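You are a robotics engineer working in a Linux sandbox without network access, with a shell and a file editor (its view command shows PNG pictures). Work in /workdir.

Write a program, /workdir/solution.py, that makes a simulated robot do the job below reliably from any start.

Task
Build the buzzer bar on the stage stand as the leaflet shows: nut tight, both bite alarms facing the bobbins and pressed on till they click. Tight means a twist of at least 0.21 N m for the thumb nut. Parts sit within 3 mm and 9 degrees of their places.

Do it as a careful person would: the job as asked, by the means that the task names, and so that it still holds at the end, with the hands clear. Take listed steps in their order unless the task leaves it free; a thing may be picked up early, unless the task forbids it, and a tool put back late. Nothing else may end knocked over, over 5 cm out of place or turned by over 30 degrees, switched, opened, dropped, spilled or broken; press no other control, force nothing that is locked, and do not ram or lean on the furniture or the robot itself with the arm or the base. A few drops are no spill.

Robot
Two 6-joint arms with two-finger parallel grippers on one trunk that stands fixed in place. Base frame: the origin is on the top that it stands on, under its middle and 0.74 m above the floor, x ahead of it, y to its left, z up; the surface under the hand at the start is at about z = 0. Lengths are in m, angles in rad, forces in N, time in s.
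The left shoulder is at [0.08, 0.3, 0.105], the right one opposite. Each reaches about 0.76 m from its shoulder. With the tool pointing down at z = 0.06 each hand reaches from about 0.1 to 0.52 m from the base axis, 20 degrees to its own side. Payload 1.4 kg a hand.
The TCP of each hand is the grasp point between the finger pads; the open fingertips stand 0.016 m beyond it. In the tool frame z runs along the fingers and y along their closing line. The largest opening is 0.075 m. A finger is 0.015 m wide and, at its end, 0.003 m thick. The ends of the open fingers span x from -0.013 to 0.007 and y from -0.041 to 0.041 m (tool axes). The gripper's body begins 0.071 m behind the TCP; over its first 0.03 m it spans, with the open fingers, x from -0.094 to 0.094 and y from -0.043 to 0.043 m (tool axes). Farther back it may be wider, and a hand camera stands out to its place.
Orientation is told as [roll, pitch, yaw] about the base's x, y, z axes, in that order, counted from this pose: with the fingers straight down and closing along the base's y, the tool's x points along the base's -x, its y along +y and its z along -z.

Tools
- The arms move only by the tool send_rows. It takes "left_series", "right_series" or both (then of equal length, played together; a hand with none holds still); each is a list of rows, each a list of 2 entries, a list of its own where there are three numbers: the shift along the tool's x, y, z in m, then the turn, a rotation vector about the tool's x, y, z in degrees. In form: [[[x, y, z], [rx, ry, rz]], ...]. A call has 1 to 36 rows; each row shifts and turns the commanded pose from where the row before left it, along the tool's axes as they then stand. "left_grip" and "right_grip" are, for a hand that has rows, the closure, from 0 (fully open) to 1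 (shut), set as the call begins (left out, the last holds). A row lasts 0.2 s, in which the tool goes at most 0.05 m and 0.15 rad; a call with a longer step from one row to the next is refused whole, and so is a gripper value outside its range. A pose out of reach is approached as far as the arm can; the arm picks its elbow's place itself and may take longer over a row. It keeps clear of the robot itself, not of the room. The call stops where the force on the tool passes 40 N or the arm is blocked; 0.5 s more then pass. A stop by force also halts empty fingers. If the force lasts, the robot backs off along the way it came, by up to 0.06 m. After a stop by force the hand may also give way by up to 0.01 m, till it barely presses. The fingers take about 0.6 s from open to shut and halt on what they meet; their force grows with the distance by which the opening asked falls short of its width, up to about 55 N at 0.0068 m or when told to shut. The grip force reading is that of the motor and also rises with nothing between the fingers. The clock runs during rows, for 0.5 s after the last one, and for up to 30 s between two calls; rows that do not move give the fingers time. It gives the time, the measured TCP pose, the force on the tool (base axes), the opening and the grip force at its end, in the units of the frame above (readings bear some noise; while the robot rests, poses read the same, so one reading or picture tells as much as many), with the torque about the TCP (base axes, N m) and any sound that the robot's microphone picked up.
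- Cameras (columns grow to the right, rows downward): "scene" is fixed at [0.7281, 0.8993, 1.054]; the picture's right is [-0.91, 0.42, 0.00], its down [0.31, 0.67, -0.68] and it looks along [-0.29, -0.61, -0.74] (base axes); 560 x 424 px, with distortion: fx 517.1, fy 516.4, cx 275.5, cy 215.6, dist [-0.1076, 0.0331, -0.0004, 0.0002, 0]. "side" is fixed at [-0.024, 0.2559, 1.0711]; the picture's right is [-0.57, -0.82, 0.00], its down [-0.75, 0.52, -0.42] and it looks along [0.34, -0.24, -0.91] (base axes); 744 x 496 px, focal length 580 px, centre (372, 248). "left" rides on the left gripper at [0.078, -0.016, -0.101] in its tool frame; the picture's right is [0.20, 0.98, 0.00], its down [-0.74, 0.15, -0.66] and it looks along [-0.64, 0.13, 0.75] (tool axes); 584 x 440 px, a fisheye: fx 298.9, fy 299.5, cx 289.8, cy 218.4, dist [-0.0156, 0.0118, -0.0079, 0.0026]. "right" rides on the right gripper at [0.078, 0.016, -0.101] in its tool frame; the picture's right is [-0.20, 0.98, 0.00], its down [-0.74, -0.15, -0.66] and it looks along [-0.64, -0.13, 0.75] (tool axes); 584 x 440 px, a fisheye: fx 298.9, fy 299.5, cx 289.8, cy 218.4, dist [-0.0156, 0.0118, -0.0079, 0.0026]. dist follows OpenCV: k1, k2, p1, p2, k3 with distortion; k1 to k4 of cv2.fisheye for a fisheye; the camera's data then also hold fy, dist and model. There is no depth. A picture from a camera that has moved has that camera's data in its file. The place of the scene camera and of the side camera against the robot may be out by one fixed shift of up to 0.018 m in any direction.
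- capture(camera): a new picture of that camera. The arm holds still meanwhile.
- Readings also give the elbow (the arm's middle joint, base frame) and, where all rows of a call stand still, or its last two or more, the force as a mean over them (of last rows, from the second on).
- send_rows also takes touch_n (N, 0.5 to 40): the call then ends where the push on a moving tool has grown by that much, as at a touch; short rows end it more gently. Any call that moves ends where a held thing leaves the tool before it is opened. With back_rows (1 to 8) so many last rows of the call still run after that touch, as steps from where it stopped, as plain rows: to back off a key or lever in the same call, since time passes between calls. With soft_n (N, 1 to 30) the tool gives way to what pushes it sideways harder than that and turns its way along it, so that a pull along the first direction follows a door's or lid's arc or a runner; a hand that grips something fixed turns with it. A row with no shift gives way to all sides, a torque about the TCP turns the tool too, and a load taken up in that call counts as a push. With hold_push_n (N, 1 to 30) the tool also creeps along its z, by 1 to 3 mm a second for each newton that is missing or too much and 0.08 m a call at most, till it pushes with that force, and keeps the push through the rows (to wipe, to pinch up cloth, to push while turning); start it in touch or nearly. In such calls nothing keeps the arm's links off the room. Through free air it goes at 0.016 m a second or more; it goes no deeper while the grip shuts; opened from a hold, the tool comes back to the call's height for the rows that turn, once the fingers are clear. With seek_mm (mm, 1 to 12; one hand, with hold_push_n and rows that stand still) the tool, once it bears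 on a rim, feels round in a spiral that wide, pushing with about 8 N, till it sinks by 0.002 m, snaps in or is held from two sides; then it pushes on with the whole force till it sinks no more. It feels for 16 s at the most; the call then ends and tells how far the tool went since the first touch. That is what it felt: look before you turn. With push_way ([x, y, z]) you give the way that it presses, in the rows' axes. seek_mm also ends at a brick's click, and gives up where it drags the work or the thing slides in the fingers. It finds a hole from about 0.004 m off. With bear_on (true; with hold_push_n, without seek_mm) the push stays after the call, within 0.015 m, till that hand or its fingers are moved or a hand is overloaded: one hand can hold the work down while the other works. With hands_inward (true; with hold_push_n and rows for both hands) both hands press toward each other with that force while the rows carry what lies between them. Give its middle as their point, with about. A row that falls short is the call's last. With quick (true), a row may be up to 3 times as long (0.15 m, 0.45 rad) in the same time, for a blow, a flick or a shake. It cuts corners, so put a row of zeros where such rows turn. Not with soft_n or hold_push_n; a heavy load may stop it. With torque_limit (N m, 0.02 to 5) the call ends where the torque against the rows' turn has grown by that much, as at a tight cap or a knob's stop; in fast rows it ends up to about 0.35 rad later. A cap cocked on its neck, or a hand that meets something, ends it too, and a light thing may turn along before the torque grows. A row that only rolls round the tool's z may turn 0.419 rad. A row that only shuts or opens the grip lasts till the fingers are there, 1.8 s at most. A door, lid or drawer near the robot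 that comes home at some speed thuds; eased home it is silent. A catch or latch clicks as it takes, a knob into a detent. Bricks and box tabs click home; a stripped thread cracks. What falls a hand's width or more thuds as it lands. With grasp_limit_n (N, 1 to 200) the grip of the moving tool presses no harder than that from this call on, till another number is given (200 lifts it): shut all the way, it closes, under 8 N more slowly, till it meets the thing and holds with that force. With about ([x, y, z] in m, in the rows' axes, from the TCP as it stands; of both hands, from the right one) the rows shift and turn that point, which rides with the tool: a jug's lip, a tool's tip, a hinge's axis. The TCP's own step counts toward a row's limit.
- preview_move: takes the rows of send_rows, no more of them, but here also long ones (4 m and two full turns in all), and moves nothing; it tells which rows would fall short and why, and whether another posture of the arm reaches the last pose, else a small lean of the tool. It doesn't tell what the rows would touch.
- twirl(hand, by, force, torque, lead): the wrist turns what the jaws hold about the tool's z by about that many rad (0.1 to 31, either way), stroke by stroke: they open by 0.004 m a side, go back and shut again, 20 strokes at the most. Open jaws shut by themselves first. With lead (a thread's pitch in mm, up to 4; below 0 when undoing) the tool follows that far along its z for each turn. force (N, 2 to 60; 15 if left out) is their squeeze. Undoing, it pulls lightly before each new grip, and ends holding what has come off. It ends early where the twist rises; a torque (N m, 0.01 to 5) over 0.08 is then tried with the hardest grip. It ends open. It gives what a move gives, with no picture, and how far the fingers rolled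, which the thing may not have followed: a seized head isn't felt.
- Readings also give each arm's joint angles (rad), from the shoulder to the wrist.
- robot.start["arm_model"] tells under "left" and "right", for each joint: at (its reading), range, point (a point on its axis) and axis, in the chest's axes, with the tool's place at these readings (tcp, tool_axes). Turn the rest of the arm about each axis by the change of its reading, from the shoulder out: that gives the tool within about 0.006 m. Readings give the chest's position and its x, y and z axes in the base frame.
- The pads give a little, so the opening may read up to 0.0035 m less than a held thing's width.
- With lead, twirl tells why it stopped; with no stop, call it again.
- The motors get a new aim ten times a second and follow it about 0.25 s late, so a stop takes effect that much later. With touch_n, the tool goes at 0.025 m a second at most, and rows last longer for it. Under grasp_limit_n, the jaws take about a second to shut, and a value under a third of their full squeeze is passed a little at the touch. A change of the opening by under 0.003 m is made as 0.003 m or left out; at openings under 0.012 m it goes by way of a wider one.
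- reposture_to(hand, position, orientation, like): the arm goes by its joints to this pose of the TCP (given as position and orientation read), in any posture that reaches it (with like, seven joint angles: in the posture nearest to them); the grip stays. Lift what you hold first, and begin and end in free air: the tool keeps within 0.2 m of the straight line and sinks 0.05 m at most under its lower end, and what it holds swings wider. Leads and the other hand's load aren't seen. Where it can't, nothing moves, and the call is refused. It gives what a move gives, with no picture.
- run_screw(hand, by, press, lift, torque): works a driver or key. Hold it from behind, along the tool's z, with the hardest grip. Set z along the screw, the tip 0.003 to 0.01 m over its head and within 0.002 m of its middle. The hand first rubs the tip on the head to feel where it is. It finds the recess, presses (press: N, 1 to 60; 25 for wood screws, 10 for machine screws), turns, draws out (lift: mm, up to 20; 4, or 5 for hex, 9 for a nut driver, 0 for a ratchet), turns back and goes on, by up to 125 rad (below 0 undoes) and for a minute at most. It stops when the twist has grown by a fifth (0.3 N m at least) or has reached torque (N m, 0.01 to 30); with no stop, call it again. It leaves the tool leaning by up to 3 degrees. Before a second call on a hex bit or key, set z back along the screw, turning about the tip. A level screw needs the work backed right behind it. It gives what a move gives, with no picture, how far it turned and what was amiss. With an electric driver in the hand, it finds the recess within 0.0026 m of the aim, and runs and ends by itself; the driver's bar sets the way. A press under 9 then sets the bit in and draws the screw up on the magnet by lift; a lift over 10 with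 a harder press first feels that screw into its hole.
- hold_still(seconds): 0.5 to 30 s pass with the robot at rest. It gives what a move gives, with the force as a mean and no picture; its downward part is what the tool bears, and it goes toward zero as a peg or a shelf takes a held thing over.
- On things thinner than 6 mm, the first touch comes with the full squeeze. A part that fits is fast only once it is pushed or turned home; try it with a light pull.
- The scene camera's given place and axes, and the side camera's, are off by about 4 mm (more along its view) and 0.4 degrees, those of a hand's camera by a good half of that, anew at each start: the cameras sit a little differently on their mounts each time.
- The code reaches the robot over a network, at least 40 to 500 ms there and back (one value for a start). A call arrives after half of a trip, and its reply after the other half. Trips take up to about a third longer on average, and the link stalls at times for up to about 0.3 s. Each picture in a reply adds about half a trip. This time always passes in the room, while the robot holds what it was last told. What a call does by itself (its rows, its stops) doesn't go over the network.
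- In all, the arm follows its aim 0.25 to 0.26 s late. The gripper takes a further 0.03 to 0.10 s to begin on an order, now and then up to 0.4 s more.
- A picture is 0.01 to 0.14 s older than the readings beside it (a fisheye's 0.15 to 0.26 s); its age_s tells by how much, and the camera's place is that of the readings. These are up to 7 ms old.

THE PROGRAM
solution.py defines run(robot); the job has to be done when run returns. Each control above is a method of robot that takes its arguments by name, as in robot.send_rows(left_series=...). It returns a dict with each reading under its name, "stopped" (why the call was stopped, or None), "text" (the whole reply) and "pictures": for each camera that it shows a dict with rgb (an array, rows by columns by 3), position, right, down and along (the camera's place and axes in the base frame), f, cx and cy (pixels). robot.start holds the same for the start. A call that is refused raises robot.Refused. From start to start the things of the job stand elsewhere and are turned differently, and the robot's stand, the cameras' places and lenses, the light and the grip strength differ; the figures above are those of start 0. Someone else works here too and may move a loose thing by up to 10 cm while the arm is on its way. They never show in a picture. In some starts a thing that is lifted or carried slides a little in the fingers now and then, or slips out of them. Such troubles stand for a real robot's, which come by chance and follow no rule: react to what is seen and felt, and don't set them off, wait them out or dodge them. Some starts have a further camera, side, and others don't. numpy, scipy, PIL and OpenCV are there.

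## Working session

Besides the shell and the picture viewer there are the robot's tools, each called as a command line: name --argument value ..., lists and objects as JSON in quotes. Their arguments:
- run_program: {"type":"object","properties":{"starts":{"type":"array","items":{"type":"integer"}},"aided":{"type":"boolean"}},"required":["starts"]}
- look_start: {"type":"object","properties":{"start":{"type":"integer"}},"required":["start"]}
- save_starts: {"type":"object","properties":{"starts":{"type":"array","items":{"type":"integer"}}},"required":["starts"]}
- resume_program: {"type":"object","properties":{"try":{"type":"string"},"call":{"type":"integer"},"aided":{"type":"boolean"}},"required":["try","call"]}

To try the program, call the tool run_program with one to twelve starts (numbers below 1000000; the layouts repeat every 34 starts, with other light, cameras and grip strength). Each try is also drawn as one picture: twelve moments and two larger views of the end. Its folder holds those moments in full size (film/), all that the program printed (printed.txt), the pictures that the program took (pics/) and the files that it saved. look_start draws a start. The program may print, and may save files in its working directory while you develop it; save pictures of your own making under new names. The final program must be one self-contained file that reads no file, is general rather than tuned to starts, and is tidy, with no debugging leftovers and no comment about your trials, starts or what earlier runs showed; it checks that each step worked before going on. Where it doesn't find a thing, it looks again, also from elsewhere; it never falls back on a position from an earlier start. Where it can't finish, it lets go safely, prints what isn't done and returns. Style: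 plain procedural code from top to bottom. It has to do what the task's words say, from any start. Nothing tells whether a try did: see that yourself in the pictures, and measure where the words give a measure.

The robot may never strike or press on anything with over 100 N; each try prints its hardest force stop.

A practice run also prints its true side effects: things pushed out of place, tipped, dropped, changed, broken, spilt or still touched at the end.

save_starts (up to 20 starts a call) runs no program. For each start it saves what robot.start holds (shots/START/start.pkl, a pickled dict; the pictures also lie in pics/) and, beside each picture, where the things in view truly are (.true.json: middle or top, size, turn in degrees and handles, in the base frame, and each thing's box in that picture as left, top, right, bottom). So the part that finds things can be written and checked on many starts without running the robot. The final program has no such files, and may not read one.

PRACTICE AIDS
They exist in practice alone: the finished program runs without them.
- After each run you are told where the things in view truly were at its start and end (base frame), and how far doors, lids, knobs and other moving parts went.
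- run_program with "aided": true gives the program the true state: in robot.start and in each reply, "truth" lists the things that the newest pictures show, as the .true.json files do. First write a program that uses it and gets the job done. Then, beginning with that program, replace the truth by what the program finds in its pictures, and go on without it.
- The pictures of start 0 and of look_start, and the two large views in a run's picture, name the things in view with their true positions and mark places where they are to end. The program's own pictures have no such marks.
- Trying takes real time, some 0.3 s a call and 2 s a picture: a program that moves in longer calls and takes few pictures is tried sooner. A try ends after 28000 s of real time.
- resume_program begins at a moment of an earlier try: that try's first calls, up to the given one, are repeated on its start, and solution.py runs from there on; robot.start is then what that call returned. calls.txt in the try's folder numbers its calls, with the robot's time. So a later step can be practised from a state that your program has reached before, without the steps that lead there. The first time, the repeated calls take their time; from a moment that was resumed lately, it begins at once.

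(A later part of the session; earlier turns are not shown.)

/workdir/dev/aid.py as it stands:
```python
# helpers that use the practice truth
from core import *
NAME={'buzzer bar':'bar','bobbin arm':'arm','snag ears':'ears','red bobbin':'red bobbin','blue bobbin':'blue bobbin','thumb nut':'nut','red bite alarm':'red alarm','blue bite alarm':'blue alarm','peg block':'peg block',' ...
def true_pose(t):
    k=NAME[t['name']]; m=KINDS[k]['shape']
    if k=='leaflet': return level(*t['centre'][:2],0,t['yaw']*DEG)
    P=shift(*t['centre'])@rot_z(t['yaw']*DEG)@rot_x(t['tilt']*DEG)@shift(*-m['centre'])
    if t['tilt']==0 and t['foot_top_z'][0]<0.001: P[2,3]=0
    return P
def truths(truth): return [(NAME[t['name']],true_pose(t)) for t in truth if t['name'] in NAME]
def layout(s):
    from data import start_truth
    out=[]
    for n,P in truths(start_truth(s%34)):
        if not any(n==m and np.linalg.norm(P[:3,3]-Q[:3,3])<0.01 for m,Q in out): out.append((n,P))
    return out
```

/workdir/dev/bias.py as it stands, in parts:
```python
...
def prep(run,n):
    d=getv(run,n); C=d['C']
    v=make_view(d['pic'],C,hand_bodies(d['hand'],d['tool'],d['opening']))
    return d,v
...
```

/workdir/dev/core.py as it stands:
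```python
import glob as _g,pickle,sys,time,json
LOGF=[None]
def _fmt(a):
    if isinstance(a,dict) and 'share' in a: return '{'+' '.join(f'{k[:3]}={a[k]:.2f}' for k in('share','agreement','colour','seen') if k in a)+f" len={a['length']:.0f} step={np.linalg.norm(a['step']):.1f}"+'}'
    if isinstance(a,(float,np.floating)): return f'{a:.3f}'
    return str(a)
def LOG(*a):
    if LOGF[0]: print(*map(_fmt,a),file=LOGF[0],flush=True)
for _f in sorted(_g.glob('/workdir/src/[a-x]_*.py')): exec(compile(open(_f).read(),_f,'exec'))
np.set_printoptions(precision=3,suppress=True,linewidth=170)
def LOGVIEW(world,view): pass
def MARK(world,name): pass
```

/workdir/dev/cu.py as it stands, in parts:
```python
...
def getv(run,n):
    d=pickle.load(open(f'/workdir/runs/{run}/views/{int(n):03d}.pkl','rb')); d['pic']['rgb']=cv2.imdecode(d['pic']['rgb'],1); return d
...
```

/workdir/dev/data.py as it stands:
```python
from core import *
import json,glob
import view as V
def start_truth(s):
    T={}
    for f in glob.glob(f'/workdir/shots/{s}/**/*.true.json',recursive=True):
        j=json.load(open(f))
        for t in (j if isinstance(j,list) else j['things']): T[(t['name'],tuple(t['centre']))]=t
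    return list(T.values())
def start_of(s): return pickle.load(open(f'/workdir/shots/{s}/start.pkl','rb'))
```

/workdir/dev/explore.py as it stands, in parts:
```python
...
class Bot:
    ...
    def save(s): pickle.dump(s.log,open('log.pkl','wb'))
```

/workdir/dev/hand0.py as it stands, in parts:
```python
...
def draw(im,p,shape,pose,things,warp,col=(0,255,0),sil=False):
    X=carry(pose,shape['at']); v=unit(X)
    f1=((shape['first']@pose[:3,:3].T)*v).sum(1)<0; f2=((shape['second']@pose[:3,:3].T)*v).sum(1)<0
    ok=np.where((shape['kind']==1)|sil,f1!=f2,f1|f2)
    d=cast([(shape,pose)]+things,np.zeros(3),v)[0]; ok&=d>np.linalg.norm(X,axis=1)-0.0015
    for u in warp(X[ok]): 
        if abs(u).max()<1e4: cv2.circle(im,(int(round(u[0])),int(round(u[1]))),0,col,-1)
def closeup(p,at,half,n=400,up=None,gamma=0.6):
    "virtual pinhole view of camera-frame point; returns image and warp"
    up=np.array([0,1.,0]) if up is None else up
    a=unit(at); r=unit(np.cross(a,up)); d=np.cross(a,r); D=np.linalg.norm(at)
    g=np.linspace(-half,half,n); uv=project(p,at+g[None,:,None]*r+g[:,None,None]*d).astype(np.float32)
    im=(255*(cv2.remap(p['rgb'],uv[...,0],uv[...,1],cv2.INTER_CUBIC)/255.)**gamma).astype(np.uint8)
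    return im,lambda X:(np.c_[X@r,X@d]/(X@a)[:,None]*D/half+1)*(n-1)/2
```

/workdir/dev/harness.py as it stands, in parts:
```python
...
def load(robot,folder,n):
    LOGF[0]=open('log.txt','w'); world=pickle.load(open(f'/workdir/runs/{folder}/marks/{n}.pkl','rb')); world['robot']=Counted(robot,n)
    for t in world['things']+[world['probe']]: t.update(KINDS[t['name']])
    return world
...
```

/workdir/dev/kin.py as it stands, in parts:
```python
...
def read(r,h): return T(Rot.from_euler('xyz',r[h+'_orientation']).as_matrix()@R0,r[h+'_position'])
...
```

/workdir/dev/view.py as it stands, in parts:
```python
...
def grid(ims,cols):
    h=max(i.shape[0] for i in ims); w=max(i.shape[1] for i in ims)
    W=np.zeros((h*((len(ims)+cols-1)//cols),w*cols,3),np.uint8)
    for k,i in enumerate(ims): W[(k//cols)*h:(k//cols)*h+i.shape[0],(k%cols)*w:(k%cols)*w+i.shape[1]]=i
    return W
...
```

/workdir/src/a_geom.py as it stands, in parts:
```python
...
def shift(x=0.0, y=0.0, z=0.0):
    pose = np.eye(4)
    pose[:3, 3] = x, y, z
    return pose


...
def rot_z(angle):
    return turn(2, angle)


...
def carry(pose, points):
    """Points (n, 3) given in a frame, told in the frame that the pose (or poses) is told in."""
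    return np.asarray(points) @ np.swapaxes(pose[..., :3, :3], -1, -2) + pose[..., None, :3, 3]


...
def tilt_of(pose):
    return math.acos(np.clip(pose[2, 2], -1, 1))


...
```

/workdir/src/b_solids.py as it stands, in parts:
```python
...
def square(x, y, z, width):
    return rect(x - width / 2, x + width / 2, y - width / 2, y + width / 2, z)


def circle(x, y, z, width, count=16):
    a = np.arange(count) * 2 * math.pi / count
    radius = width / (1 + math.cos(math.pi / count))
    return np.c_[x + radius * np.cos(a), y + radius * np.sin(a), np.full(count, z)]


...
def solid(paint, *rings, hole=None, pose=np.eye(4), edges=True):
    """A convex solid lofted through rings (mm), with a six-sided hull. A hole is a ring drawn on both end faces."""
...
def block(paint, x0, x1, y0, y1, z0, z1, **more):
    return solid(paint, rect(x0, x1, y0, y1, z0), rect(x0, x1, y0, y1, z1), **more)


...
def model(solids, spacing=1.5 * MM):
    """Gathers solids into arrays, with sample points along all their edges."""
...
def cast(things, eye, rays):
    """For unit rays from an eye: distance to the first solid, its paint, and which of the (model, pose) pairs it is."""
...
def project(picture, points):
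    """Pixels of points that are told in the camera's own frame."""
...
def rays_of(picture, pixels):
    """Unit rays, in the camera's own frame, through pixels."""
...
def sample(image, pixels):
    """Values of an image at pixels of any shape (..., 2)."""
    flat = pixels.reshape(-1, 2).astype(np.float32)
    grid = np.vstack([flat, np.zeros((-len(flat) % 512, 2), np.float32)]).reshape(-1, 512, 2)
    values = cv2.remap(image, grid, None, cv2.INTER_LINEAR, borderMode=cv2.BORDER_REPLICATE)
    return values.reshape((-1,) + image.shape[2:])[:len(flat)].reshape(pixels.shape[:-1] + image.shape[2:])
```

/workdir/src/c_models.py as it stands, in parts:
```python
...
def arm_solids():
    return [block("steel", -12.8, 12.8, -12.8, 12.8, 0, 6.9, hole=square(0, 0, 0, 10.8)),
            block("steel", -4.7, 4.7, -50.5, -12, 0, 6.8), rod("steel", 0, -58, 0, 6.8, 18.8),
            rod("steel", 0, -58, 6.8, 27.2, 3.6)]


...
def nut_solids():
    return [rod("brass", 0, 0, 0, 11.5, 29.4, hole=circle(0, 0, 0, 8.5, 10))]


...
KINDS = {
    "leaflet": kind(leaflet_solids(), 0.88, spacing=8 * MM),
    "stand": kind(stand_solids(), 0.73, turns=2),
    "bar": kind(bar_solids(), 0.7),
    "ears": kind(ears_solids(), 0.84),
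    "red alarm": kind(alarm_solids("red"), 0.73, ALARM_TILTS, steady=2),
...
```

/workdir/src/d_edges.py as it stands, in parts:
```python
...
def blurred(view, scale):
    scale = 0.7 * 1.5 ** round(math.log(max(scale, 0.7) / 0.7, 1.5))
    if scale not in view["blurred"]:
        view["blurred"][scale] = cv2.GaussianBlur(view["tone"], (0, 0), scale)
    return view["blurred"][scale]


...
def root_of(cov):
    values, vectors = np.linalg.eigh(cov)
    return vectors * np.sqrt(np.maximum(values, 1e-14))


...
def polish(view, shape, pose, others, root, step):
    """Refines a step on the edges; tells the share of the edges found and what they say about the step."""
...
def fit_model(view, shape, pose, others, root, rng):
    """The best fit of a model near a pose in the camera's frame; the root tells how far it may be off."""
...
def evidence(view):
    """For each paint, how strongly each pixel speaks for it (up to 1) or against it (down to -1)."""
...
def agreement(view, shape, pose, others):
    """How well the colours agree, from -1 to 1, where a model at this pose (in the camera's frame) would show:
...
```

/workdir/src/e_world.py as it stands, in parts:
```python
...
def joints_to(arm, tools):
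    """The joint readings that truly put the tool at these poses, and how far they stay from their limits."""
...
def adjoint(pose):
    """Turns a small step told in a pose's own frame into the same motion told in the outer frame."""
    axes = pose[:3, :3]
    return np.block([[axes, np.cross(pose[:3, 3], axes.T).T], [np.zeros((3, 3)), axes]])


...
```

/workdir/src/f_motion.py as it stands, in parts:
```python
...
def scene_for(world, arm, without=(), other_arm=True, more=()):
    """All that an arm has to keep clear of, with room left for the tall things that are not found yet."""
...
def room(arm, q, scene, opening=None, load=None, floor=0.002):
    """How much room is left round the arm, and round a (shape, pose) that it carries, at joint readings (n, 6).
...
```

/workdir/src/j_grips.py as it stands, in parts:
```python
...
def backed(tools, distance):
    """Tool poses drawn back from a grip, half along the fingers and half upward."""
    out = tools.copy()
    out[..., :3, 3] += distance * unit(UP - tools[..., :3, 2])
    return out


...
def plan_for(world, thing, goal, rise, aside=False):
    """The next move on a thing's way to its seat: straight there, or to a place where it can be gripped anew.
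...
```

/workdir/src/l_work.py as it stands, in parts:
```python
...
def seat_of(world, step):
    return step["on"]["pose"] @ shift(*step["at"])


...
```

View /workdir/pics/a.png

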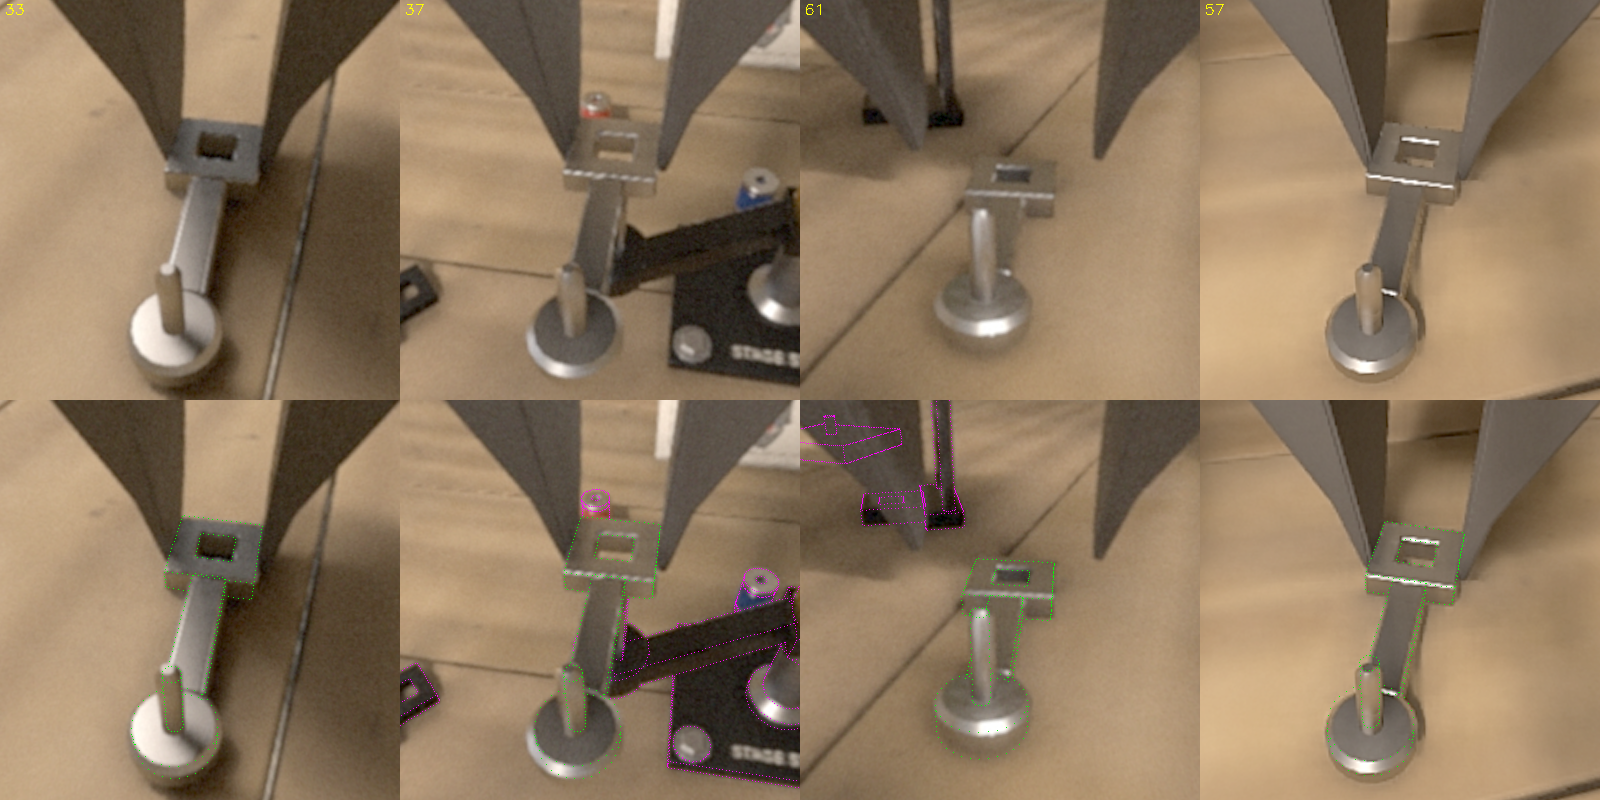

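```bash
cd /workdir; python3 - <<'EOF'
import sys; sys.path.insert(0,'dev')
from cu import *
d=getv('014_start1',131)
for t in d['truth']: print({k:v for k,v in t.items() if k not in('boxes','box')})
EOF
sed -n 1,72p dev/ba.py | cut -c1-170 | head -50
```

```text
{'name': 'buzzer bar', 'centre': [0.355, 0.0, 0.084], 'size': [0.2, 0.059, 0.044], 'yaw': -91.0, 'tilt': 0, 'foot_top_z': [0.062, 0.106]}
{'name': 'bobbin arm', 'centre': [0.314, 0.085, 0.09], 'size': [0.026, 0.081, 0.028], 'yaw': -91.0, 'tilt': 0, 'foot_top_z': [0.076, 0.104]}
{'name': 'snag ears', 'centre': [0.351, 0.086, 0.144], 'size': [0.048, 0.043, 0.12], 'yaw': -91.0, 'tilt': 1, 'foot_top_z': [0.084, 0.205]}
{'name': 'red bobbin', 'centre': [0.302, 0.367, 0.014], 'size': [0.02, 0.02, 0.027], 'yaw': 26.0, 'tilt': 0, 'foot_top_z': [0.0, 0.027]}
{'name': 'bobbin arm', 'centre': [0.312, -0.084, 0.09], 'size': [0.026, 0.081, 0.028], 'yaw': -91.0, 'tilt': 0, 'foot_top_z': [0.076, 0.104]}
{'name': 'snag ears', 'centre': [0.349, -0.084, 0.144], 'size': [0.048, 0.043, 0.12], 'yaw': -91.0, 'tilt': 1, 'foot_top_z': [0.084, 0.205]}
{'name': 'blue bobbin', 'centre': [0.202, -0.141, 0.014], 'size': [0.02, 0.02, 0.027], 'yaw': -6.0, 'tilt': 0, 'foot_top_z': [0.0, 0.027]}
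{'name': 'thumb nut', 'centre': [0.37, 0.0, 0.082], 'size': [0.03, 0.03, 0.012], 'yaw': -177.0, 'tilt': 0, 'foot_top_z': [0.076, 0.088]}
{'name': 'red bite alarm', 'centre': [0.339, 0.086, 0.136], 'size': [0.042, 0.033, 0.087], 'yaw': -92.0, 'tilt': 0, 'foot_top_z': [0.093, 0.18]}
{'name': 'blue bite alarm', 'centre': [0.337, -0.085, 0.136], 'size': [0.042, 0.033, 0.087], 'yaw': -92.0, 'tilt': 0, 'foot_top_z': [0.093, 0.18]}
{'name': 'peg block', 'centre': [0.39, -0.29, 0.012], 'size': [0.07, 0.07, 0.023], 'yaw': -90.0, 'tilt': 0, 'foot_top_z': [0.0, 0.023]}
{'name': 'leaflet', 'centre': [0.661, -0.079, 0.133], 'size': [0.42, 0.193, 0.265], 'yaw': -86.0, 'tilt': 0, 'foot_top_z': [0.0, 0.265]}
{'name': 'peg block', 'centre': [0.39, 0.29, 0.012], 'size': [0.07, 0.07, 0.023], 'yaw': -90.0, 'tilt': 0, 'foot_top_z': [0.0, 0.023]}
from fit1 import *
import copy
def skew(v): return np.array([[0,-v[2],v[1]],[v[2],0,-v[0]],[-v[1],v[0],0]])
def cam_H(X):  # camera local step -> step of object pose X in camera frame
    H=np.zeros((6,6)); H[:3,:3]=-np.eye(3); H[:3,3:]=skew(X[:3,3]); H[3:,3:]=-np.eye(3); return H
def obj_H(X):
    H=np.zeros((6,6)); H[:3,:3]=H[3:,3:]=X[:3,:3]; return H
def others_of(th,t,C): return [(o['shape'],inv(C)@o['pose']) for o in th if o is not t]
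def locate(v,C,th,rng,P=None):
    P=np.diag([0.012]*3+[0.06]*3)**2 if P is None else P
    def size(t):
        X=carry(inv(C)@t['pose'],t['shape']['at'][::20]); uv=project(v['picture'],X)
        ok=sample(v['free'],uv)>np.linalg.norm(X,axis=1)
        return 0 if ok.mean()<0.3 else ok.mean()*np.ptp(uv,axis=0).max()*{'bar':1,'stand':1.5,'ears':1,'alarm':1,'arm':0.4,'peg':0.3}.get(t['kind'],0.8)
    used=[]
    for t in sorted(th,key=size,reverse=True):
        if size(t)==0: continue
        X=inv(C)@t['pose'];H=cam_H(X);S=H@P@H.T+np.diag(([0.0015]*3+[0.03]*3) if t['kind']=='alarm' else ([0.0007]*3+[0.01]*3))**2
        root=root_of(S); f=fit_model(v,t['shape'],X,others_of(th,t,C),root,rng)
        if not f or f['share']<0.5: continue
        G=P@H.T@np.linalg.inv(root).T
        C=C@from_step(G@f['step']); P=P-G@(np.eye(6)-np.linalg.inv(np.eye(6)+f['facts']/4))@G.T; used.append((t['kind'],round(float(f['share']),2)))
    return C,P,used
if __name__=='__main__':
    L=pickle.load(open('/workdir/runs/005_start18/log.pkl','rb'))
    par=copy.deepcopy(PAR)
    th=truth_things(L[0]['truth'],par)+[dict(name='stand',kind='stand',shape=model(build('stand',par['stand'])),pose=level(0.370,0,0,-90*DEG))]
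    hm=hand_model(0.075); rng=np.random.default_rng(0)
    views=[];Cs=[]
    for i,l in enumerate(L):
        p=l['pic'];C=camera_pose(p); v=make_view(p,C,[(hm,C@inv(camera_mount(l['h'])))])
        C2,P,used=locate(v,C,th,rng); v['blurred']={k:b for k,b in v['blurred'].items() if k<0.8}
        views.append(v);Cs.append(C2)
    names=[(k,n) for k in par for n in par[k]]; nP=len(names); nC=6*len(L); nO=6*len(th); N=nC+nO+nP
    P0=[t['pose'].copy() for t in th]
    for it in range(9):
        A=np.zeros((N,N));B=np.zeros(N); sh=[]
        D={}
        for k in par:
            m=model(build(k,par[k])); D[k]=np.stack([(model(build(k,{**par[k],n:par[k][n]+0.01}),counts=m['counts'])['at']-m['at'])/0.01 for n in par[k]],-1)
        for t in th:
            S=build(t['kind'],par[t['kind']])
            for s in S:
                if 'blue' in t['name'] and s['paint']==PAINT['red']: s['paint']=PAINT['blue']
            t['shape']=model(S)
        width=[1.5,1.3,1.2,1,1,.8,.8,.8,.8][it]
        for i,(v,C) in enumerate(zip(views,Cs)):
            tot=np.zeros(2)
            for j,t in enumerate(th):
                X=inv(C)@t['pose']
```

```bash
cd /workdir; cat > dev/tune_arm.py <<'EOF'
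import sys; sys.path.insert(0,'/workdir/dev')
from bias import *
from multiprocessing import Pool
R=[r for r in pickle.load(open('/workdir/dev/bias.pkl','rb')) if r['name']=='arm' and r['dist']<0.22 and r['part']>0.8]
seen=set(); sel=[]
for r in R:
    if r['held'] and r['n']%4: continue
    if (r['run'],r['n']) not in seen: seen.add((r['run'],r['n'])); sel.append(r)
sel=sel[::2]
D=[]
for r in sel:
    d,v=prep(r['run'],r['n']); Ci=inv(d['C']); blurred(v,0.7)
    P=min((P for nm,P,_,_ in d['things'] if nm=='arm'),key=lambda P:np.linalg.norm((Ci@P)[:3,3]))
    others=[(KINDS[m]['shape'],Ci@Q) for m,Q,s,_ in d['things'] if Q is not P and s and m!='leaflet' and np.linalg.norm(Q[:3,3]-P[:3,3])<0.15]
    D.append((v,Ci@P,others,r))
def build(p):
    return model([block("steel",-p['a'],p['a'],-p['a'],p['a'],p['z0'],p['h'],hole=square(0,0,0,p['w'])),
      block("steel",-p['b'],p['b'],-50.5,-12,p['s0'],p['s1']),
      solid("steel",circle(0,-58,p['d0'],p['d']),circle(0,-58,p['d1'],p['d']),circle(0,-58,p['d2'],p['dt'])),
      solid("steel",circle(0,-58,p['d2'],p['pd']),circle(0,-58,p['p1'],p['pd']),circle(0,-58,p['p2'],p['pt']))])
def score(p,full=False):
    sh=build(p) if isinstance(p,dict) else KINDS['arm']['shape']; out=[]
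    for v,L,others,r in D:
        mid=carry(L,[sh['centre']])[0]; dist=np.linalg.norm(mid); u=mid/dist
        cov=np.diag([0.0006**2]*3+[(1.0*DEG)**2]*3); cov[:3,:3]+=np.outer(u,u)*(0.025*dist)**2
        lever=adjoint(shift(*mid-L[:3,3])); root=root_of(lever@cov@lever.T)
        f=polish(v,sh,L,others,root,np.zeros(6))
        if f: f=polish(v,sh,L,others,root,f['step'])
        out.append((f['share'],np.linalg.norm(carry(f['pose'],[sh['centre']])[0])/dist-1) if f else (0,0))
    out=np.array(out)
    return out if full else out[:,0].mean()
p=dict(a=12.7,z0=0.5,h=7.5,w=11.2,b=4.7,s0=0.5,s1=6.0,d=19.8,d0=1.0,d1=6.7,d2=8.0,dt=17.2,pd=4.8,p1=26,p2=28,pt=2.5)
if __name__=='__main__':
    print(len(D),score(0),score(p))
    with Pool(2) as pool:
        for st in(0.6,0.3):
            for k in p:
                c=[dict(p,**{k:p[k]+st*i}) for i in(-2,-1,1,2)]
                c=[x for x in c if x['d2']>x['d1']+0.2 and x['p2']>x['p1']+0.2]
                s=pool.map(score,c+[p]); p=(c+[p])[int(np.argmax(np.array(s)+0.0005*(np.arange(len(s))==len(c))))]
            print({k:round(v,1) for k,v in p.items()},max(s),flush=True)
    for q in (0,p):
        o=score(q,True); T=np.array([r['table'] for *_,r in D]); print(o[T].mean(0),o[T].std(0),o[~T].mean(0),o[~T].std(0))
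EOF
time OMP_NUM_THREADS=1 python3 dev/tune_arm.py
```

```text
33 0.5494986154835857 0.5409440254577123
{'a': 12.7, 'z0': -0.7, 'h': 7.5, 'w': 11.2, 'b': 4.7, 's0': 1.7, 's1': 6.0, 'd': 18.6, 'd0': 2.2, 'd1': 7.3, 'd2': 8.0, 'dt': 17.8, 'pd': 4.2, 'p1': 26.6, 'p2': 28, 'pt': 1.3} 0.5708867812880836
{'a': 12.7, 'z0': -0.4, 'h': 7.5, 'w': 11.2, 'b': 4.7, 's0': 1.7, 's1': 6.0, 'd': 18.6, 'd0': 2.2, 'd1': 7.3, 'd2': 8.0, 'dt': 17.8, 'pd': 4.2, 'p1': 26.6, 'p2': 28, 'pt': 1.3} 0.5726439239777471
[0.499 0.003] [0.208 0.01 ] [0.65  0.011] [0.111 0.022]
[0.515 0.016] [0.197 0.033] [ 0.688 -0.001] [0.12  0.025]
real	0m36.444s
user	0m59.895s
sys	0m0.294s
```

```bash
cd /workdir; python3 - <<'EOF'
import sys; sys.path.insert(0,'dev')
from tune_arm import *
import hand0, view as V
p=dict(a=12.7,z0=0.3,h=7.5,w=11.2,b=4.7,s0=0.5,s1=6.0,d=19.6,d0=1.2,d1=6.7,d2=7.9,dt=17.4,pd=4.6,p1=26,p2=27.8,pt=2.2)
o=score(p,True); o0=score(0,True)
print(np.c_[o0,o].round(3).T)
sh=build(p); ims=[]; pl=[]
for r,n in (('014_start0',33),('014_start0',37),('014_start1',57),('014_start1',93)):
    d,v=prep(r,n); Ci=inv(d['C']); P=min((P for nm,P,_,_ in d['things'] if nm=='arm'),key=lambda P:np.linalg.norm((Ci@P)[:3,3])); L=Ci@P
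    mid=carry(L,[sh['centre']])[0]; dist=np.linalg.norm(mid); u=mid/dist
    cov=np.diag([0.0006**2]*3+[(1.0*DEG)**2]*3); cov[:3,:3]+=np.outer(u,u)*(0.025*dist)**2
    lever=adjoint(shift(*mid-L[:3,3])); root=root_of(lever@cov@lever.T)
    f=fit_model(v,sh,L,[],root,np.random.default_rng(0)); print(np.linalg.norm(carry(f['pose'],[sh['centre']])[0])/dist-1,f['share'])
    im,warp=hand0.closeup(d['pic'],mid,0.04,800,up=d['C'][2,:3]); hand0.draw(im,d['pic'],sh,f['pose'],[],warp,(0,255,0)); ims.append(im[:,200:600])
V.save(V.grid(ims,4))
EOF
```

```text
[[ 0.473  0.672  0.537  0.592  0.598  0.488  0.577  0.355  0.392  0.361  0.371  0.809  0.361  0.361  0.     0.737  0.517  0.509  0.582  0.59   0.621  0.582  0.61
   0.625  0.589  0.     0.753  0.678  0.709  0.782  0.707  0.874  0.722]
 [ 0.002  0.014 -0.002 -0.001 -0.009  0.007 -0.006 -0.001 -0.005 -0.003 -0.002 -0.002  0.001  0.     0.    -0.015  0.028  0.021 -0.001  0.01   0.016  0.006  0.007
   0.016  0.011  0.    -0.012  0.003  0.007 -0.007  0.026  0.076  0.01 ]
 [ 0.46   0.651  0.498  0.582  0.584  0.462  0.545  0.391  0.404  0.376  0.387  0.778  0.388  0.385  0.     0.718  0.512  0.503  0.562  0.599  0.601  0.576  0.62
   0.611  0.578  0.     0.738  0.694  0.699  0.815  0.724  0.85   0.719]
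 [ 0.003  0.026 -0.004  0.002 -0.     0.018 -0.002  0.024  0.023  0.023  0.025 -0.     0.027  0.026  0.    -0.007  0.039  0.03   0.014  0.019  0.019  0.018  0.015
   0.023  0.023  0.    -0.002  0.003  0.015 -0.011  0.003  0.072  0.003]]
0.022099175186192976 0.6533037817019335
0.015263644523655584 0.517928767618354
0.03075352162124534 0.5072321079015184
0.006168226530608223 0.7591981449500707
```

View /workdir/pics/a.png

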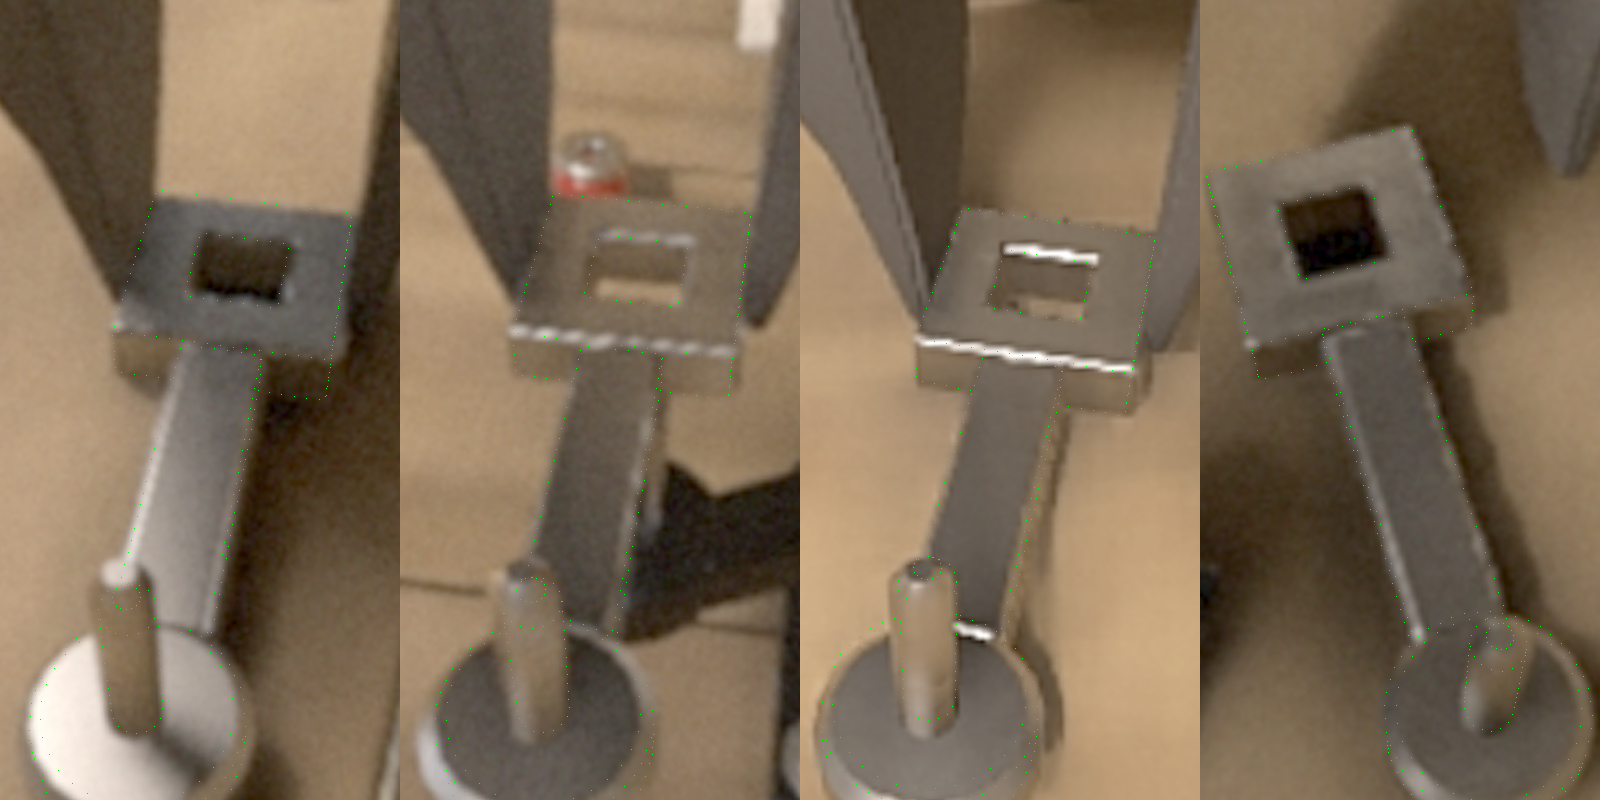

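```bash
cd /workdir; python3 - <<'EOF'
import re
def sub(f,a,b):
    s=open(f).read(); assert s.count(a)==1,(f,a,s.count(a)); open(f,'w').write(s.replace(a,b))
sub('src/c_models.py','''    return [block("steel", -12.8, 12.8, -12.8, 12.8, 0, 6.9, hole=square(0, 0, 0, 10.8)),
            block("steel", -4.7, 4.7, -50.5, -12, 0, 6.8), rod("steel", 0, -58, 0, 6.8, 18.8),
            rod("steel", 0, -58, 6.8, 27.2, 3.6)]''','''    return [block("steel", -12.7, 12.7, -12.7, 12.7, 0.2, 7.5, hole=square(0, 0, 0, 11.1)),
            block("steel", -4.7, 4.7, -50.5, -12, 0.8, 6.2), solid("steel", circle(0, -58, 1, 19), circle(0, -58, 7.7, 17.9)),
            rod("steel", 0, -58, 7.7, 27.2, 4.1)]''')
sub('src/c_models.py','rod("brass", 0, 0, 0, 11.5, 29.4,','rod("brass", 0, 0, 0.2, 11.6, 29.1,')
EOF
cat > dev/accept.py <<'EOF'
# true and false tracking cases
import sys; sys.path.insert(0,'/workdir/dev')
from bias import *
def apart(view,shape,pose,others):
    corners = project(view["picture"], carry(pose, shape["points"]))
    low, high = np.maximum(corners.min(0), 0), np.minimum(corners.max(0), np.array(view["free"].shape[::-1]) - 1)
    pixels = np.stack(np.meshgrid(*np.linspace(low, high, 48).T), -1).reshape(-1, 2)
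    depth, paint, which = cast([(shape, pose)] + others, np.zeros(3), rays_of(view["picture"], pixels))
    shown = (which == 0) & (sample(view["free"], pixels) > depth)
    if shown.sum() < 12: return 0.0
    columns, rows = np.round(pixels[shown]).astype(int).T
    return -evidence(view)[0, rows, columns].mean()
def one(job):
    run,n=job
    d,v=prep(run,n); C=d['C']; Ci=inv(C); out=[]; rng=np.random.default_rng(n)
    for nm,P,sure,seen in d['things']:
        if nm in('leaflet','peg block','stand'): continue
        sh=KINDS[nm]['shape']; others=[(KINDS[m]['shape'],Ci@Q) for m,Q,s,_ in d['things'] if Q is not P and s]
        table=P[2,3]<0.002 or ('alarm' in nm and tilt_of(P)>1 and P[2,3]<0.025)
        if not table: continue
        T=[Q for m,Q in truths(d['truth']) if m==nm]
        if not T or min(np.linalg.norm(carry(Q,[sh['centre']])-carry(P,[sh['centre']])) for Q in T)>0.012: continue
        for neg in (0,1,2):
            Q=P
            if neg:
                a=rng.uniform(0,7); r=rng.uniform(0.012,0.025) if neg==1 else rng.uniform(0.025,0.08)
                Q=shift(*P[:3,3]+[r*math.cos(a),r*math.sin(a),0])@rot_z(rng.normal()*0.3)@shift(*-P[:3,3])@P
            L=Ci@Q; mid=carry(L,[sh['centre']])[0]; dist=np.linalg.norm(mid)
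            if dist>0.36 or mid[2]<0.5*dist: continue
            at=carry(L,sh['at'][::7]); px=project(d['pic'],at); part=(sample(v['free'],px)>np.linalg.norm(at,axis=1)).mean()
            if part<0.5: continue
            cov=np.diag([0.0015**2]*3+[(1.2*DEG)**2]*3); lever=adjoint(shift(*mid-L[:3,3]))
            f=fit_model(v,sh,L,others,root_of(lever@cov@lever.T),rng)
            if not f or f['seen']<0.5 or f['length']<40: continue
            a,c=agreement(v,sh,f['pose'],others)
            off=np.linalg.norm(carry(C@f['pose'],[sh['centre']])-carry(P,[sh['centre']]))
            if neg and off<0.006: continue
            out.append(dict(run=run,n=n,name=nm,neg=neg,dist=dist,part=part,share=f['share'],agr=a,col=c,apart=apart(v,sh,f['pose'],others),length=f['length'],seen=f['seen'],step=np.linalg.norm(f['step'])))
    return out
if __name__=='__main__':
    from multiprocessing import Pool
    jobs=[(r,int(f[-7:-4])) for r in sys.argv[1:] for f in sorted(glob.glob(f'/workdir/runs/{r}/views/*.pkl'))]
    R=sum(Pool(2).map(one,jobs,4),[]); pickle.dump(R,open('/workdir/dev/accept.pkl','wb'))
    for nm in KINDS:
        for neg in(0,1,2):
            S=[r for r in R if r['name']==nm and r['neg']==neg]
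            if S:
                g=lambda k:np.percentile([r[k] for r in S],[0,5,50] if not neg else [50,95,100]).round(2)
                print(f"{nm:12s}{neg} n={len(S):3d} share",g('share'),'agr',g('agr'),'apart',g('apart'))
EOF
time OMP_NUM_THREADS=1 python3 dev/accept.py 014_start0 014_start1 014_start18 014_start2 009_start0
```

```text
bar         0 n= 20 share [0.55 0.55 0.78] agr [0.22 0.38 0.69] apart [0.84 0.85 0.95]
bar         1 n= 20 share [0.16 0.45 0.59] agr [-0.14  0.42  0.76] apart [0.23 0.89 0.93]
bar         2 n= 23 share [0.08 0.21 0.23] agr [-0.67 -0.11  0.2 ] apart [-0.33  0.2   0.64]
ears        0 n= 85 share [0.79 0.84 0.91] agr [0.38 0.6  0.79] apart [0.56 0.71 0.88]
ears        1 n= 78 share [0.36 0.76 0.91] agr [-0.15  0.62  0.85] apart [0.17 0.76 0.92]
ears        2 n= 91 share [0.09 0.52 0.69] agr [-0.78 -0.13  0.18] apart [-0.3   0.38  0.72]
red alarm   0 n= 46 share [0.57 0.65 0.77] agr [0.35 0.4  0.68] apart [0.82 0.87 0.98]
red alarm   1 n= 40 share [0.2  0.38 0.46] agr [0.11 0.49 0.58] apart [0.58 0.97 0.99]
red alarm   2 n= 39 share [0.12 0.28 0.3 ] agr [-0.44  0.14  0.33] apart [0.07 0.76 0.86]
blue alarm  0 n= 72 share [0.61 0.69 0.81] agr [0.36 0.57 0.86] apart [0.78 0.88 0.97]
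blue alarm  1 n= 63 share [0.28 0.61 0.78] agr [0.16 0.75 0.86] apart [0.72 0.96 1.  ]
blue alarm  2 n= 60 share [0.12 0.39 0.49] agr [-0.39  0.38  0.8 ] apart [-0.02  0.85  1.  ]
nut         0 n= 24 share [0.86 0.89 0.92] agr [0.9  0.92 0.96] apart [0.99 1.   1.  ]
nut         1 n= 24 share [0.16 0.46 0.95] agr [-0.11  0.56  0.98] apart [0.18 0.82 1.  ]
nut         2 n= 22 share [0.05 0.27 0.29] agr [-1.   -0.64 -0.59] apart [-0.71 -0.13  0.18]
red bobbin  0 n= 51 share [0.47 0.52 0.73] agr [-0.1   0.11  0.44] apart [-0.03  0.14  0.51]
red bobbin  1 n= 54 share [0.22 0.54 0.74] agr [-0.58  0.42  0.77] apart [0.   0.77 0.88]
red bobbin  2 n= 37 share [0.02 0.15 0.2 ] agr [-1.   -0.74 -0.61] apart [-0.7  -0.05  0.22]
blue bobbin 0 n= 87 share [0.63 0.68 0.78] agr [-0.16  0.18  0.8 ] apart [0.43 0.51 0.94]
blue bobbin 1 n= 81 share [0.22 0.5  0.8 ] agr [-0.51  0.57  0.76] apart [0.11 0.9  1.  ]
blue bobbin 2 n= 77 share [0.03 0.34 0.61] agr [-0.98 -0.22  0.67] apart [-0.61  0.76  1.  ]
arm         0 n= 85 share [0.31 0.36 0.57] agr [-0.46 -0.16  0.57] apart [-0.09  0.05  0.67]
arm         1 n= 95 share [0.15 0.33 0.46] agr [-0.48  0.15  0.33] apart [-0.25  0.45  0.48]
arm         2 n= 90 share [0.05 0.23 0.33] agr [-0.86 -0.21  0.13] apart [-0.4   0.52  1.  ]
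real	0m29.086s
user	0m54.940s
sys	0m2.145s
```

```bash
cd /workdir; python3 - <<'EOF'
import sys; sys.path.insert(0,'dev')
from core import *
R=pickle.load(open('dev/accept.pkl','rb'))
for w in (0.15,0.25):
  print('w',w)
  for nm in KINDS:
    row=''
    for neg in (0,1,2):
        S=[r['share']-KINDS[nm]['clear']+w*(min(r['agr'],0.7)-0.5) for r in R if r['name']==nm and r['neg']==neg]
        if S: row+=str(np.percentile(S,[0,3,20] if not neg else [70,90,100]).round(2))+'   '
    if row: print(f'{nm:12s}',row)
EOF
```

```text
w 0.15
bar          [-0.12 -0.12 -0.06]   [-0.54 -0.38 -0.08]   [-0.74 -0.61 -0.57]   
ears         [-0.02  0.02  0.08]   [-0.45 -0.26  0.1 ]   [-0.81 -0.55 -0.23]   
red alarm    [-0.13 -0.11 -0.04]   [-0.52 -0.44 -0.29]   [-0.66 -0.6  -0.49]   
blue alarm   [-0.12 -0.03  0.05]   [-0.35 -0.19  0.08]   [-0.65 -0.5  -0.21]   
nut          [0.04 0.06 0.07]   [-0.66 -0.49  0.13]   [-0.94 -0.82 -0.75]   
red bobbin   [-0.3  -0.25 -0.09]   [-0.55 -0.39  0.07]   [-0.87 -0.8  -0.69]   
blue bobbin  [-0.12 -0.05  0.04]   [-0.54 -0.28  0.12]   [-0.79 -0.63 -0.16]   
arm          [-0.29 -0.24 -0.18]   [-0.48 -0.37 -0.17]   [-0.66 -0.55 -0.34]   
w 0.25
bar          [-0.12 -0.11 -0.04]   [-0.61 -0.42 -0.06]   [-0.83 -0.65 -0.63]   
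ears         [0.   0.04 0.1 ]   [-0.51 -0.29  0.12]   [-0.91 -0.62 -0.29]   
red alarm    [-0.13 -0.1  -0.04]   [-0.55 -0.46 -0.3 ]   [-0.73 -0.64 -0.52]   
blue alarm   [-0.12 -0.01  0.07]   [-0.4  -0.18  0.1 ]   [-0.71 -0.51 -0.19]   
nut          [0.06 0.08 0.09]   [-0.72 -0.49  0.15]   [-1.08 -0.97 -0.87]   
red bobbin   [-0.36 -0.3  -0.09]   [-0.64 -0.4   0.09]   [-1.01 -0.94 -0.81]   
blue bobbin  [-0.16 -0.11  0.05]   [-0.64 -0.29  0.13]   [-0.93 -0.75 -0.2 ]   
arm          [-0.39 -0.28 -0.19]   [-0.55 -0.41 -0.21]   [-0.78 -0.63 -0.41]   
```

```bash
cd /workdir; cat dev/fake.py dev/plan1.py; python3 - <<'EOF'
import sys; sys.path.insert(0,'dev')
from harness import *
class R: start={}; Refused=Exception
import os; os.chdir('/tmp')
w=load(R(),'014_start1',575)
st=w['steps'][5]; th=st['part']
t=time.time(); plan=plan_for(w,th,seat_of(w,st),st['top']+HOVER); print(time.time()-t)
take=plan[0]; arm=take['arm']; goal=joints_to(arm,backed(take['pose']@take['grip']['pose'],STAND_OFF))[0]
print(arm['hand'],arm['q'],goal,[ (h,a['q']) for h,a in w['arms'].items()])
sc=scene_for(w,arm); t=time.time(); print(room(arm,np.array([arm['q'],goal]),sc,0.075),room(arm,np.array([arm['q'],goal]),sc,take['opening']),time.time()-t)
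q=np.linspace(arm['q'],goal,200); t=time.time(); r=room(arm,q,sc,0.075); print(time.time()-t,r[::8])
EOF
```

```text
# kinematic stand-in for the robot, for checking the planner offline
from aid import *
from data import start_of
class Fake:
    class Refused(Exception): pass
    def __init__(s,n):
        s.start=start_of(n%34); s.pose={h:read_pose(s.start,h) for h in HANDS}; s.open={h:0.075 for h in HANDS}; s.rows=0; s.calls=0
        s.mount={h:inv(s.pose[h])@camera_pose(s.start['pictures'][h]) for h in HANDS}
    def reply(s):
        r=dict(stopped=None,text='')
        for h in HANDS:
            r[h+'_position']=s.pose[h][:3,3].copy(); r[h+'_orientation']=Rotation.from_matrix((s.pose[h]@inv(DOWN))[:3,:3]).as_euler('xyz'); r[h+'_grip_width']=s.open[h]; r[h+'_ft_force']=np.zeros(3)
        return r
    def send_rows(s,**k):
        s.calls+=1
        for h in HANDS:
            for a,b in k.get(h+'_series',[]):
                assert np.linalg.norm(a)<=0.05 and np.linalg.norm(np.radians(b))<=0.15
                s.pose[h]=s.pose[h]@from_step(np.r_[a,np.radians(b)]); s.rows+=1
                if joints_for(h,s.pose[h])[1]<0: print('LIMIT',h,joints_for(h,s.pose[h])[0])
            if h+'_grip' in k: s.open[h]=0.075*(1-k[h+'_grip'])
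        return s.reply()
    def capture(s,camera):
        C=s.pose[camera]@s.mount[camera]
        return dict(pictures={camera:dict(s.start['pictures'][camera],position=C[:3,3],right=C[:3,0],down=C[:3,1],along=C[:3,2])})
from fake import *
def true_world(s):
    world=new_world(Fake(s)); T=layout(s); L=[P for n,P in T if n=='leaflet'][0]
    for n,P in T:
        t=[t for t in named(world,n) if t['pose'] is None]
        if t: put(world,t[0],P,np.zeros(6),P)
    pegs=[P for n,P in T if n=='peg block']
    if len(pegs)<2: return None
    yaw=round(yaw_of(L)/(np.pi/4))*np.pi/4
    S=level(*(pegs[0][:2,3]+pegs[1][:2,3])/2,0,yaw)@shift(0,-0.02,0); put(world,named(world,'stand')[0],S,np.zeros(6),S)
    for t in world['things']:
        if t['pose'] is None: put(world,t,shift(3,3,0),np.zeros(6),np.eye(4)); t['sure']=False
    return world
def describe(world,t,m):
    if not m: return 'NONE r=%.2f'%min(np.linalg.norm(t['pose'][:2,3]-arm_base(h)[:2]) for h in HANDS)
    g=m[0]['grip']['pose']; p=np.degrees(np.arctan2(g[2,0],-g[2,2]))
    return f"{m[0]['arm']['hand'][0]}{p:.0f}:{m[0]['cost']+m[1]['cost']:.1f}"+('' if m[2] else '>')
if __name__=='__main__':
  for s in map(int,sys.argv[1:]):
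    world=true_world(s)
    if not world: print(s,'no pegs'); continue
    done=[]; line=[]; t0=time.time(); goals=[]
    for name,on,at,top in STEPS:
        goal=(named(world,'stand')[0]['pose'] if on is None else goals[on])@shift(*np.array(at)*MM)
        ts=[t for t in named(world,name) if not any(t is d for d in done)]; t=min(ts,key=lambda t:np.linalg.norm(t['pose'][:3,3]-goal[:3,3]))
        ghost=[(d['shape'],g,0.) for d,g in zip(done,goals)]
        if ghost and t['sure'] and costs_of(holds(world,t,t['pose'],LIFT,more=ghost)).min()>1.2:
            m=plan_for(world,t,goal,top*MM+HOVER,True); line.append('ASIDE '+name+describe(world,t,m))
            if m: t['pose']=m[1]['pose']
        done.append(t); goals.append(goal)
    for (name,on,at,top),t,goal in zip(STEPS,done,goals):
        txt=name[:5].strip()+'='
        for k in range(4 if t['sure'] else 0):
            m=plan_for(world,t,goal,top*MM+HOVER); txt+=describe(world,t,m)
            if not m or m[2]: break
            t['pose']=m[1]['pose']
        t['pose']=goal
        if 'NONE' in txt or txt.count('>')>1+('alarm' in name) or (m and m[1]['cost']>1): line.append(txt)
        line[:0]=[]; world['n']=world.get('n',0)+k+1
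    print(s,f'{time.time()-t0:.0f}s',world['n'],*line,flush=True)
0.1612532138824463
right [-0.665 -0.47   1.631  1.389  0.003  0.008] [0.216 0.417 1.419 0.819 0.072 0.18 ] [('left', array([-0.716,  0.177,  1.327,  1.289, -0.331, -0.63 ])), ('right', array([-0.665, -0.47 ,  1.631,  1.389,  0.003,  0.008]))]
[0.042 0.016] [0.042 0.01 ] 0.0018074512481689453
0.007021903991699219 [0.042 0.042 0.042 0.042 0.042 0.042 0.042 0.042 0.042 0.042 0.042 0.042 0.042 0.042 0.042 0.042 0.042 0.042 0.042 0.042 0.032 0.021 0.01  0.005 0.001]
```

```bash
cd /workdir; for s in 0 1; do grep '^turned\|^wring' runs/014_start$s/log.txt | tail -26 | cut -c1-90 | head -19; done; grep -A14 'MARK lined 620' runs/014_start1/log.txt | cut -c1-150
```

```text
turned 9 20 [-3.4, -4.5, 0.8] [0.03, 0.06, 0.1]
turned 10 20 [4.6, 4.5, 1.9] [-0.21, 0.38, 0.06]
turned 11 20 [-1.6, -2.9, 0.0] [0.28, -0.08, 0.03]
turned 12 20 [-0.9, 0.2, -0.3] [-0.39, 0.33, 0.05]
turned 13 10 [3.4, 2.5, 1.3] [-0.04, 0.05, -0.29]
wring 0.030 0.017 0.222 0.029 55.500
wring 0.060 0.008 0.412 0.029 55.500
wring 0.090 -0.015 0.536 0.029 54.900
wring 0.120 -0.046 0.486 0.029 55.300
wring 0.150 -0.083 0.494 0.029 54.700
wring 0.180 -0.119 0.475 0.029 54.900
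wring 0.210 -0.147 0.389 0.029 54.700
wring 0.240 -0.181 0.324 0.029 55.000
wring 0.270 -0.215 0.315 0.029 55.500
wring 0.300 -0.251 0.193 0.029 54.700
wring 0.330 -0.294 0.110 0.029 53.200
wring 0.360 -0.321 0.136 0.028 52.900
wring 0.390 -0.340 0.242 0.028 51.500
wring 0.420 -0.369 0.289 0.028 51.400
turned 10 19 [-2.2, -0.7, 0.0] [0.3, -0.22, 0.08]
turned 11 19 [3.7, 4.2, 4.4] [-0.36, 0.15, 0.01]
turned 12 19 [3.1, 3.7, 1.2] [-0.18, 0.22, 0.02]
turned 13 19 [-4.8, -3.4, 0.1] [0.31, -0.25, 0.04]
turned 14 7 [-4.6, -2.1, 0.3] [0.05, -0.1, -0.26]
wring 0.030 0.024 0.249 0.028 51.900
wring 0.060 0.014 0.424 0.028 52.000
wring 0.090 -0.013 0.435 0.028 51.600
wring 0.120 -0.032 0.591 0.028 52.100
wring 0.150 -0.056 0.650 0.028 52.200
wring 0.180 -0.084 0.669 0.028 52.000
wring 0.210 -0.106 0.764 0.028 52.300
wring 0.240 -0.135 0.749 0.028 52.000
wring 0.270 -0.172 0.651 0.029 51.700
wring 0.300 -0.202 0.635 0.029 52.000
wring 0.330 -0.244 0.608 0.029 51.900
wring 0.360 -0.275 0.499 0.029 51.600
wring 0.390 -0.311 0.460 0.029 51.800
wring 0.420 -0.345 0.417 0.029 51.700
MARK lined 620 890.700
lower 12.700 [-0.61  -0.714 12.052 -0.841 -6.099  1.803] [-0.3, 0.1, 1.1] None
lower 8.700 [-0.52  -0.445  7.911 -0.721 -6.258  1.692] [-1.1, 1.8, -2.5] None
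lower 4.700 [-0.329 -0.506  5.661  1.329 -8.017  0.342] [0.7, -2.3, 4.9] None
lower 2.000 [ -0.583  -0.345   5.213   4.356 -10.591   0.376] [-0.8, -1.3, 9.4] None
press 0.002 [ -0.765  -0.321   4.064   6.467 -10.78    0.241] [-3.1, 0.0, 14.4]
EXTRA 627 {'heard': 'snap'}
press 0.005 [-1.246 -0.397  2.586  6.583 -9.281 -0.594] [-4.6, 0.2, 19.1]
press 0.007 [-1.344  0.091  1.505 11.626 -9.459 -0.736] [-7.7, 0.0, 20.7]
press 0.010 [-1.181  0.602 -0.891 14.737 -7.222 -3.008] [-6.5, 1.2, 20.9]
press 0.012 [-1.176  0.937 -1.68  20.755 -7.41  -3.145] [-8.8, 0.3, 24.0]
press 0.015 [-1.972  1.183 -3.468 23.006 -3.693 -8.194] [-9.6, -0.8, 26.7]
EXTRA 635 {'taken': ''}
look 119 left
   seen nut True 1.000 42.095 0.071 {sha=0.91 agr=0.97 col=0.00 see=1.00 len=90 step=1.3}
```

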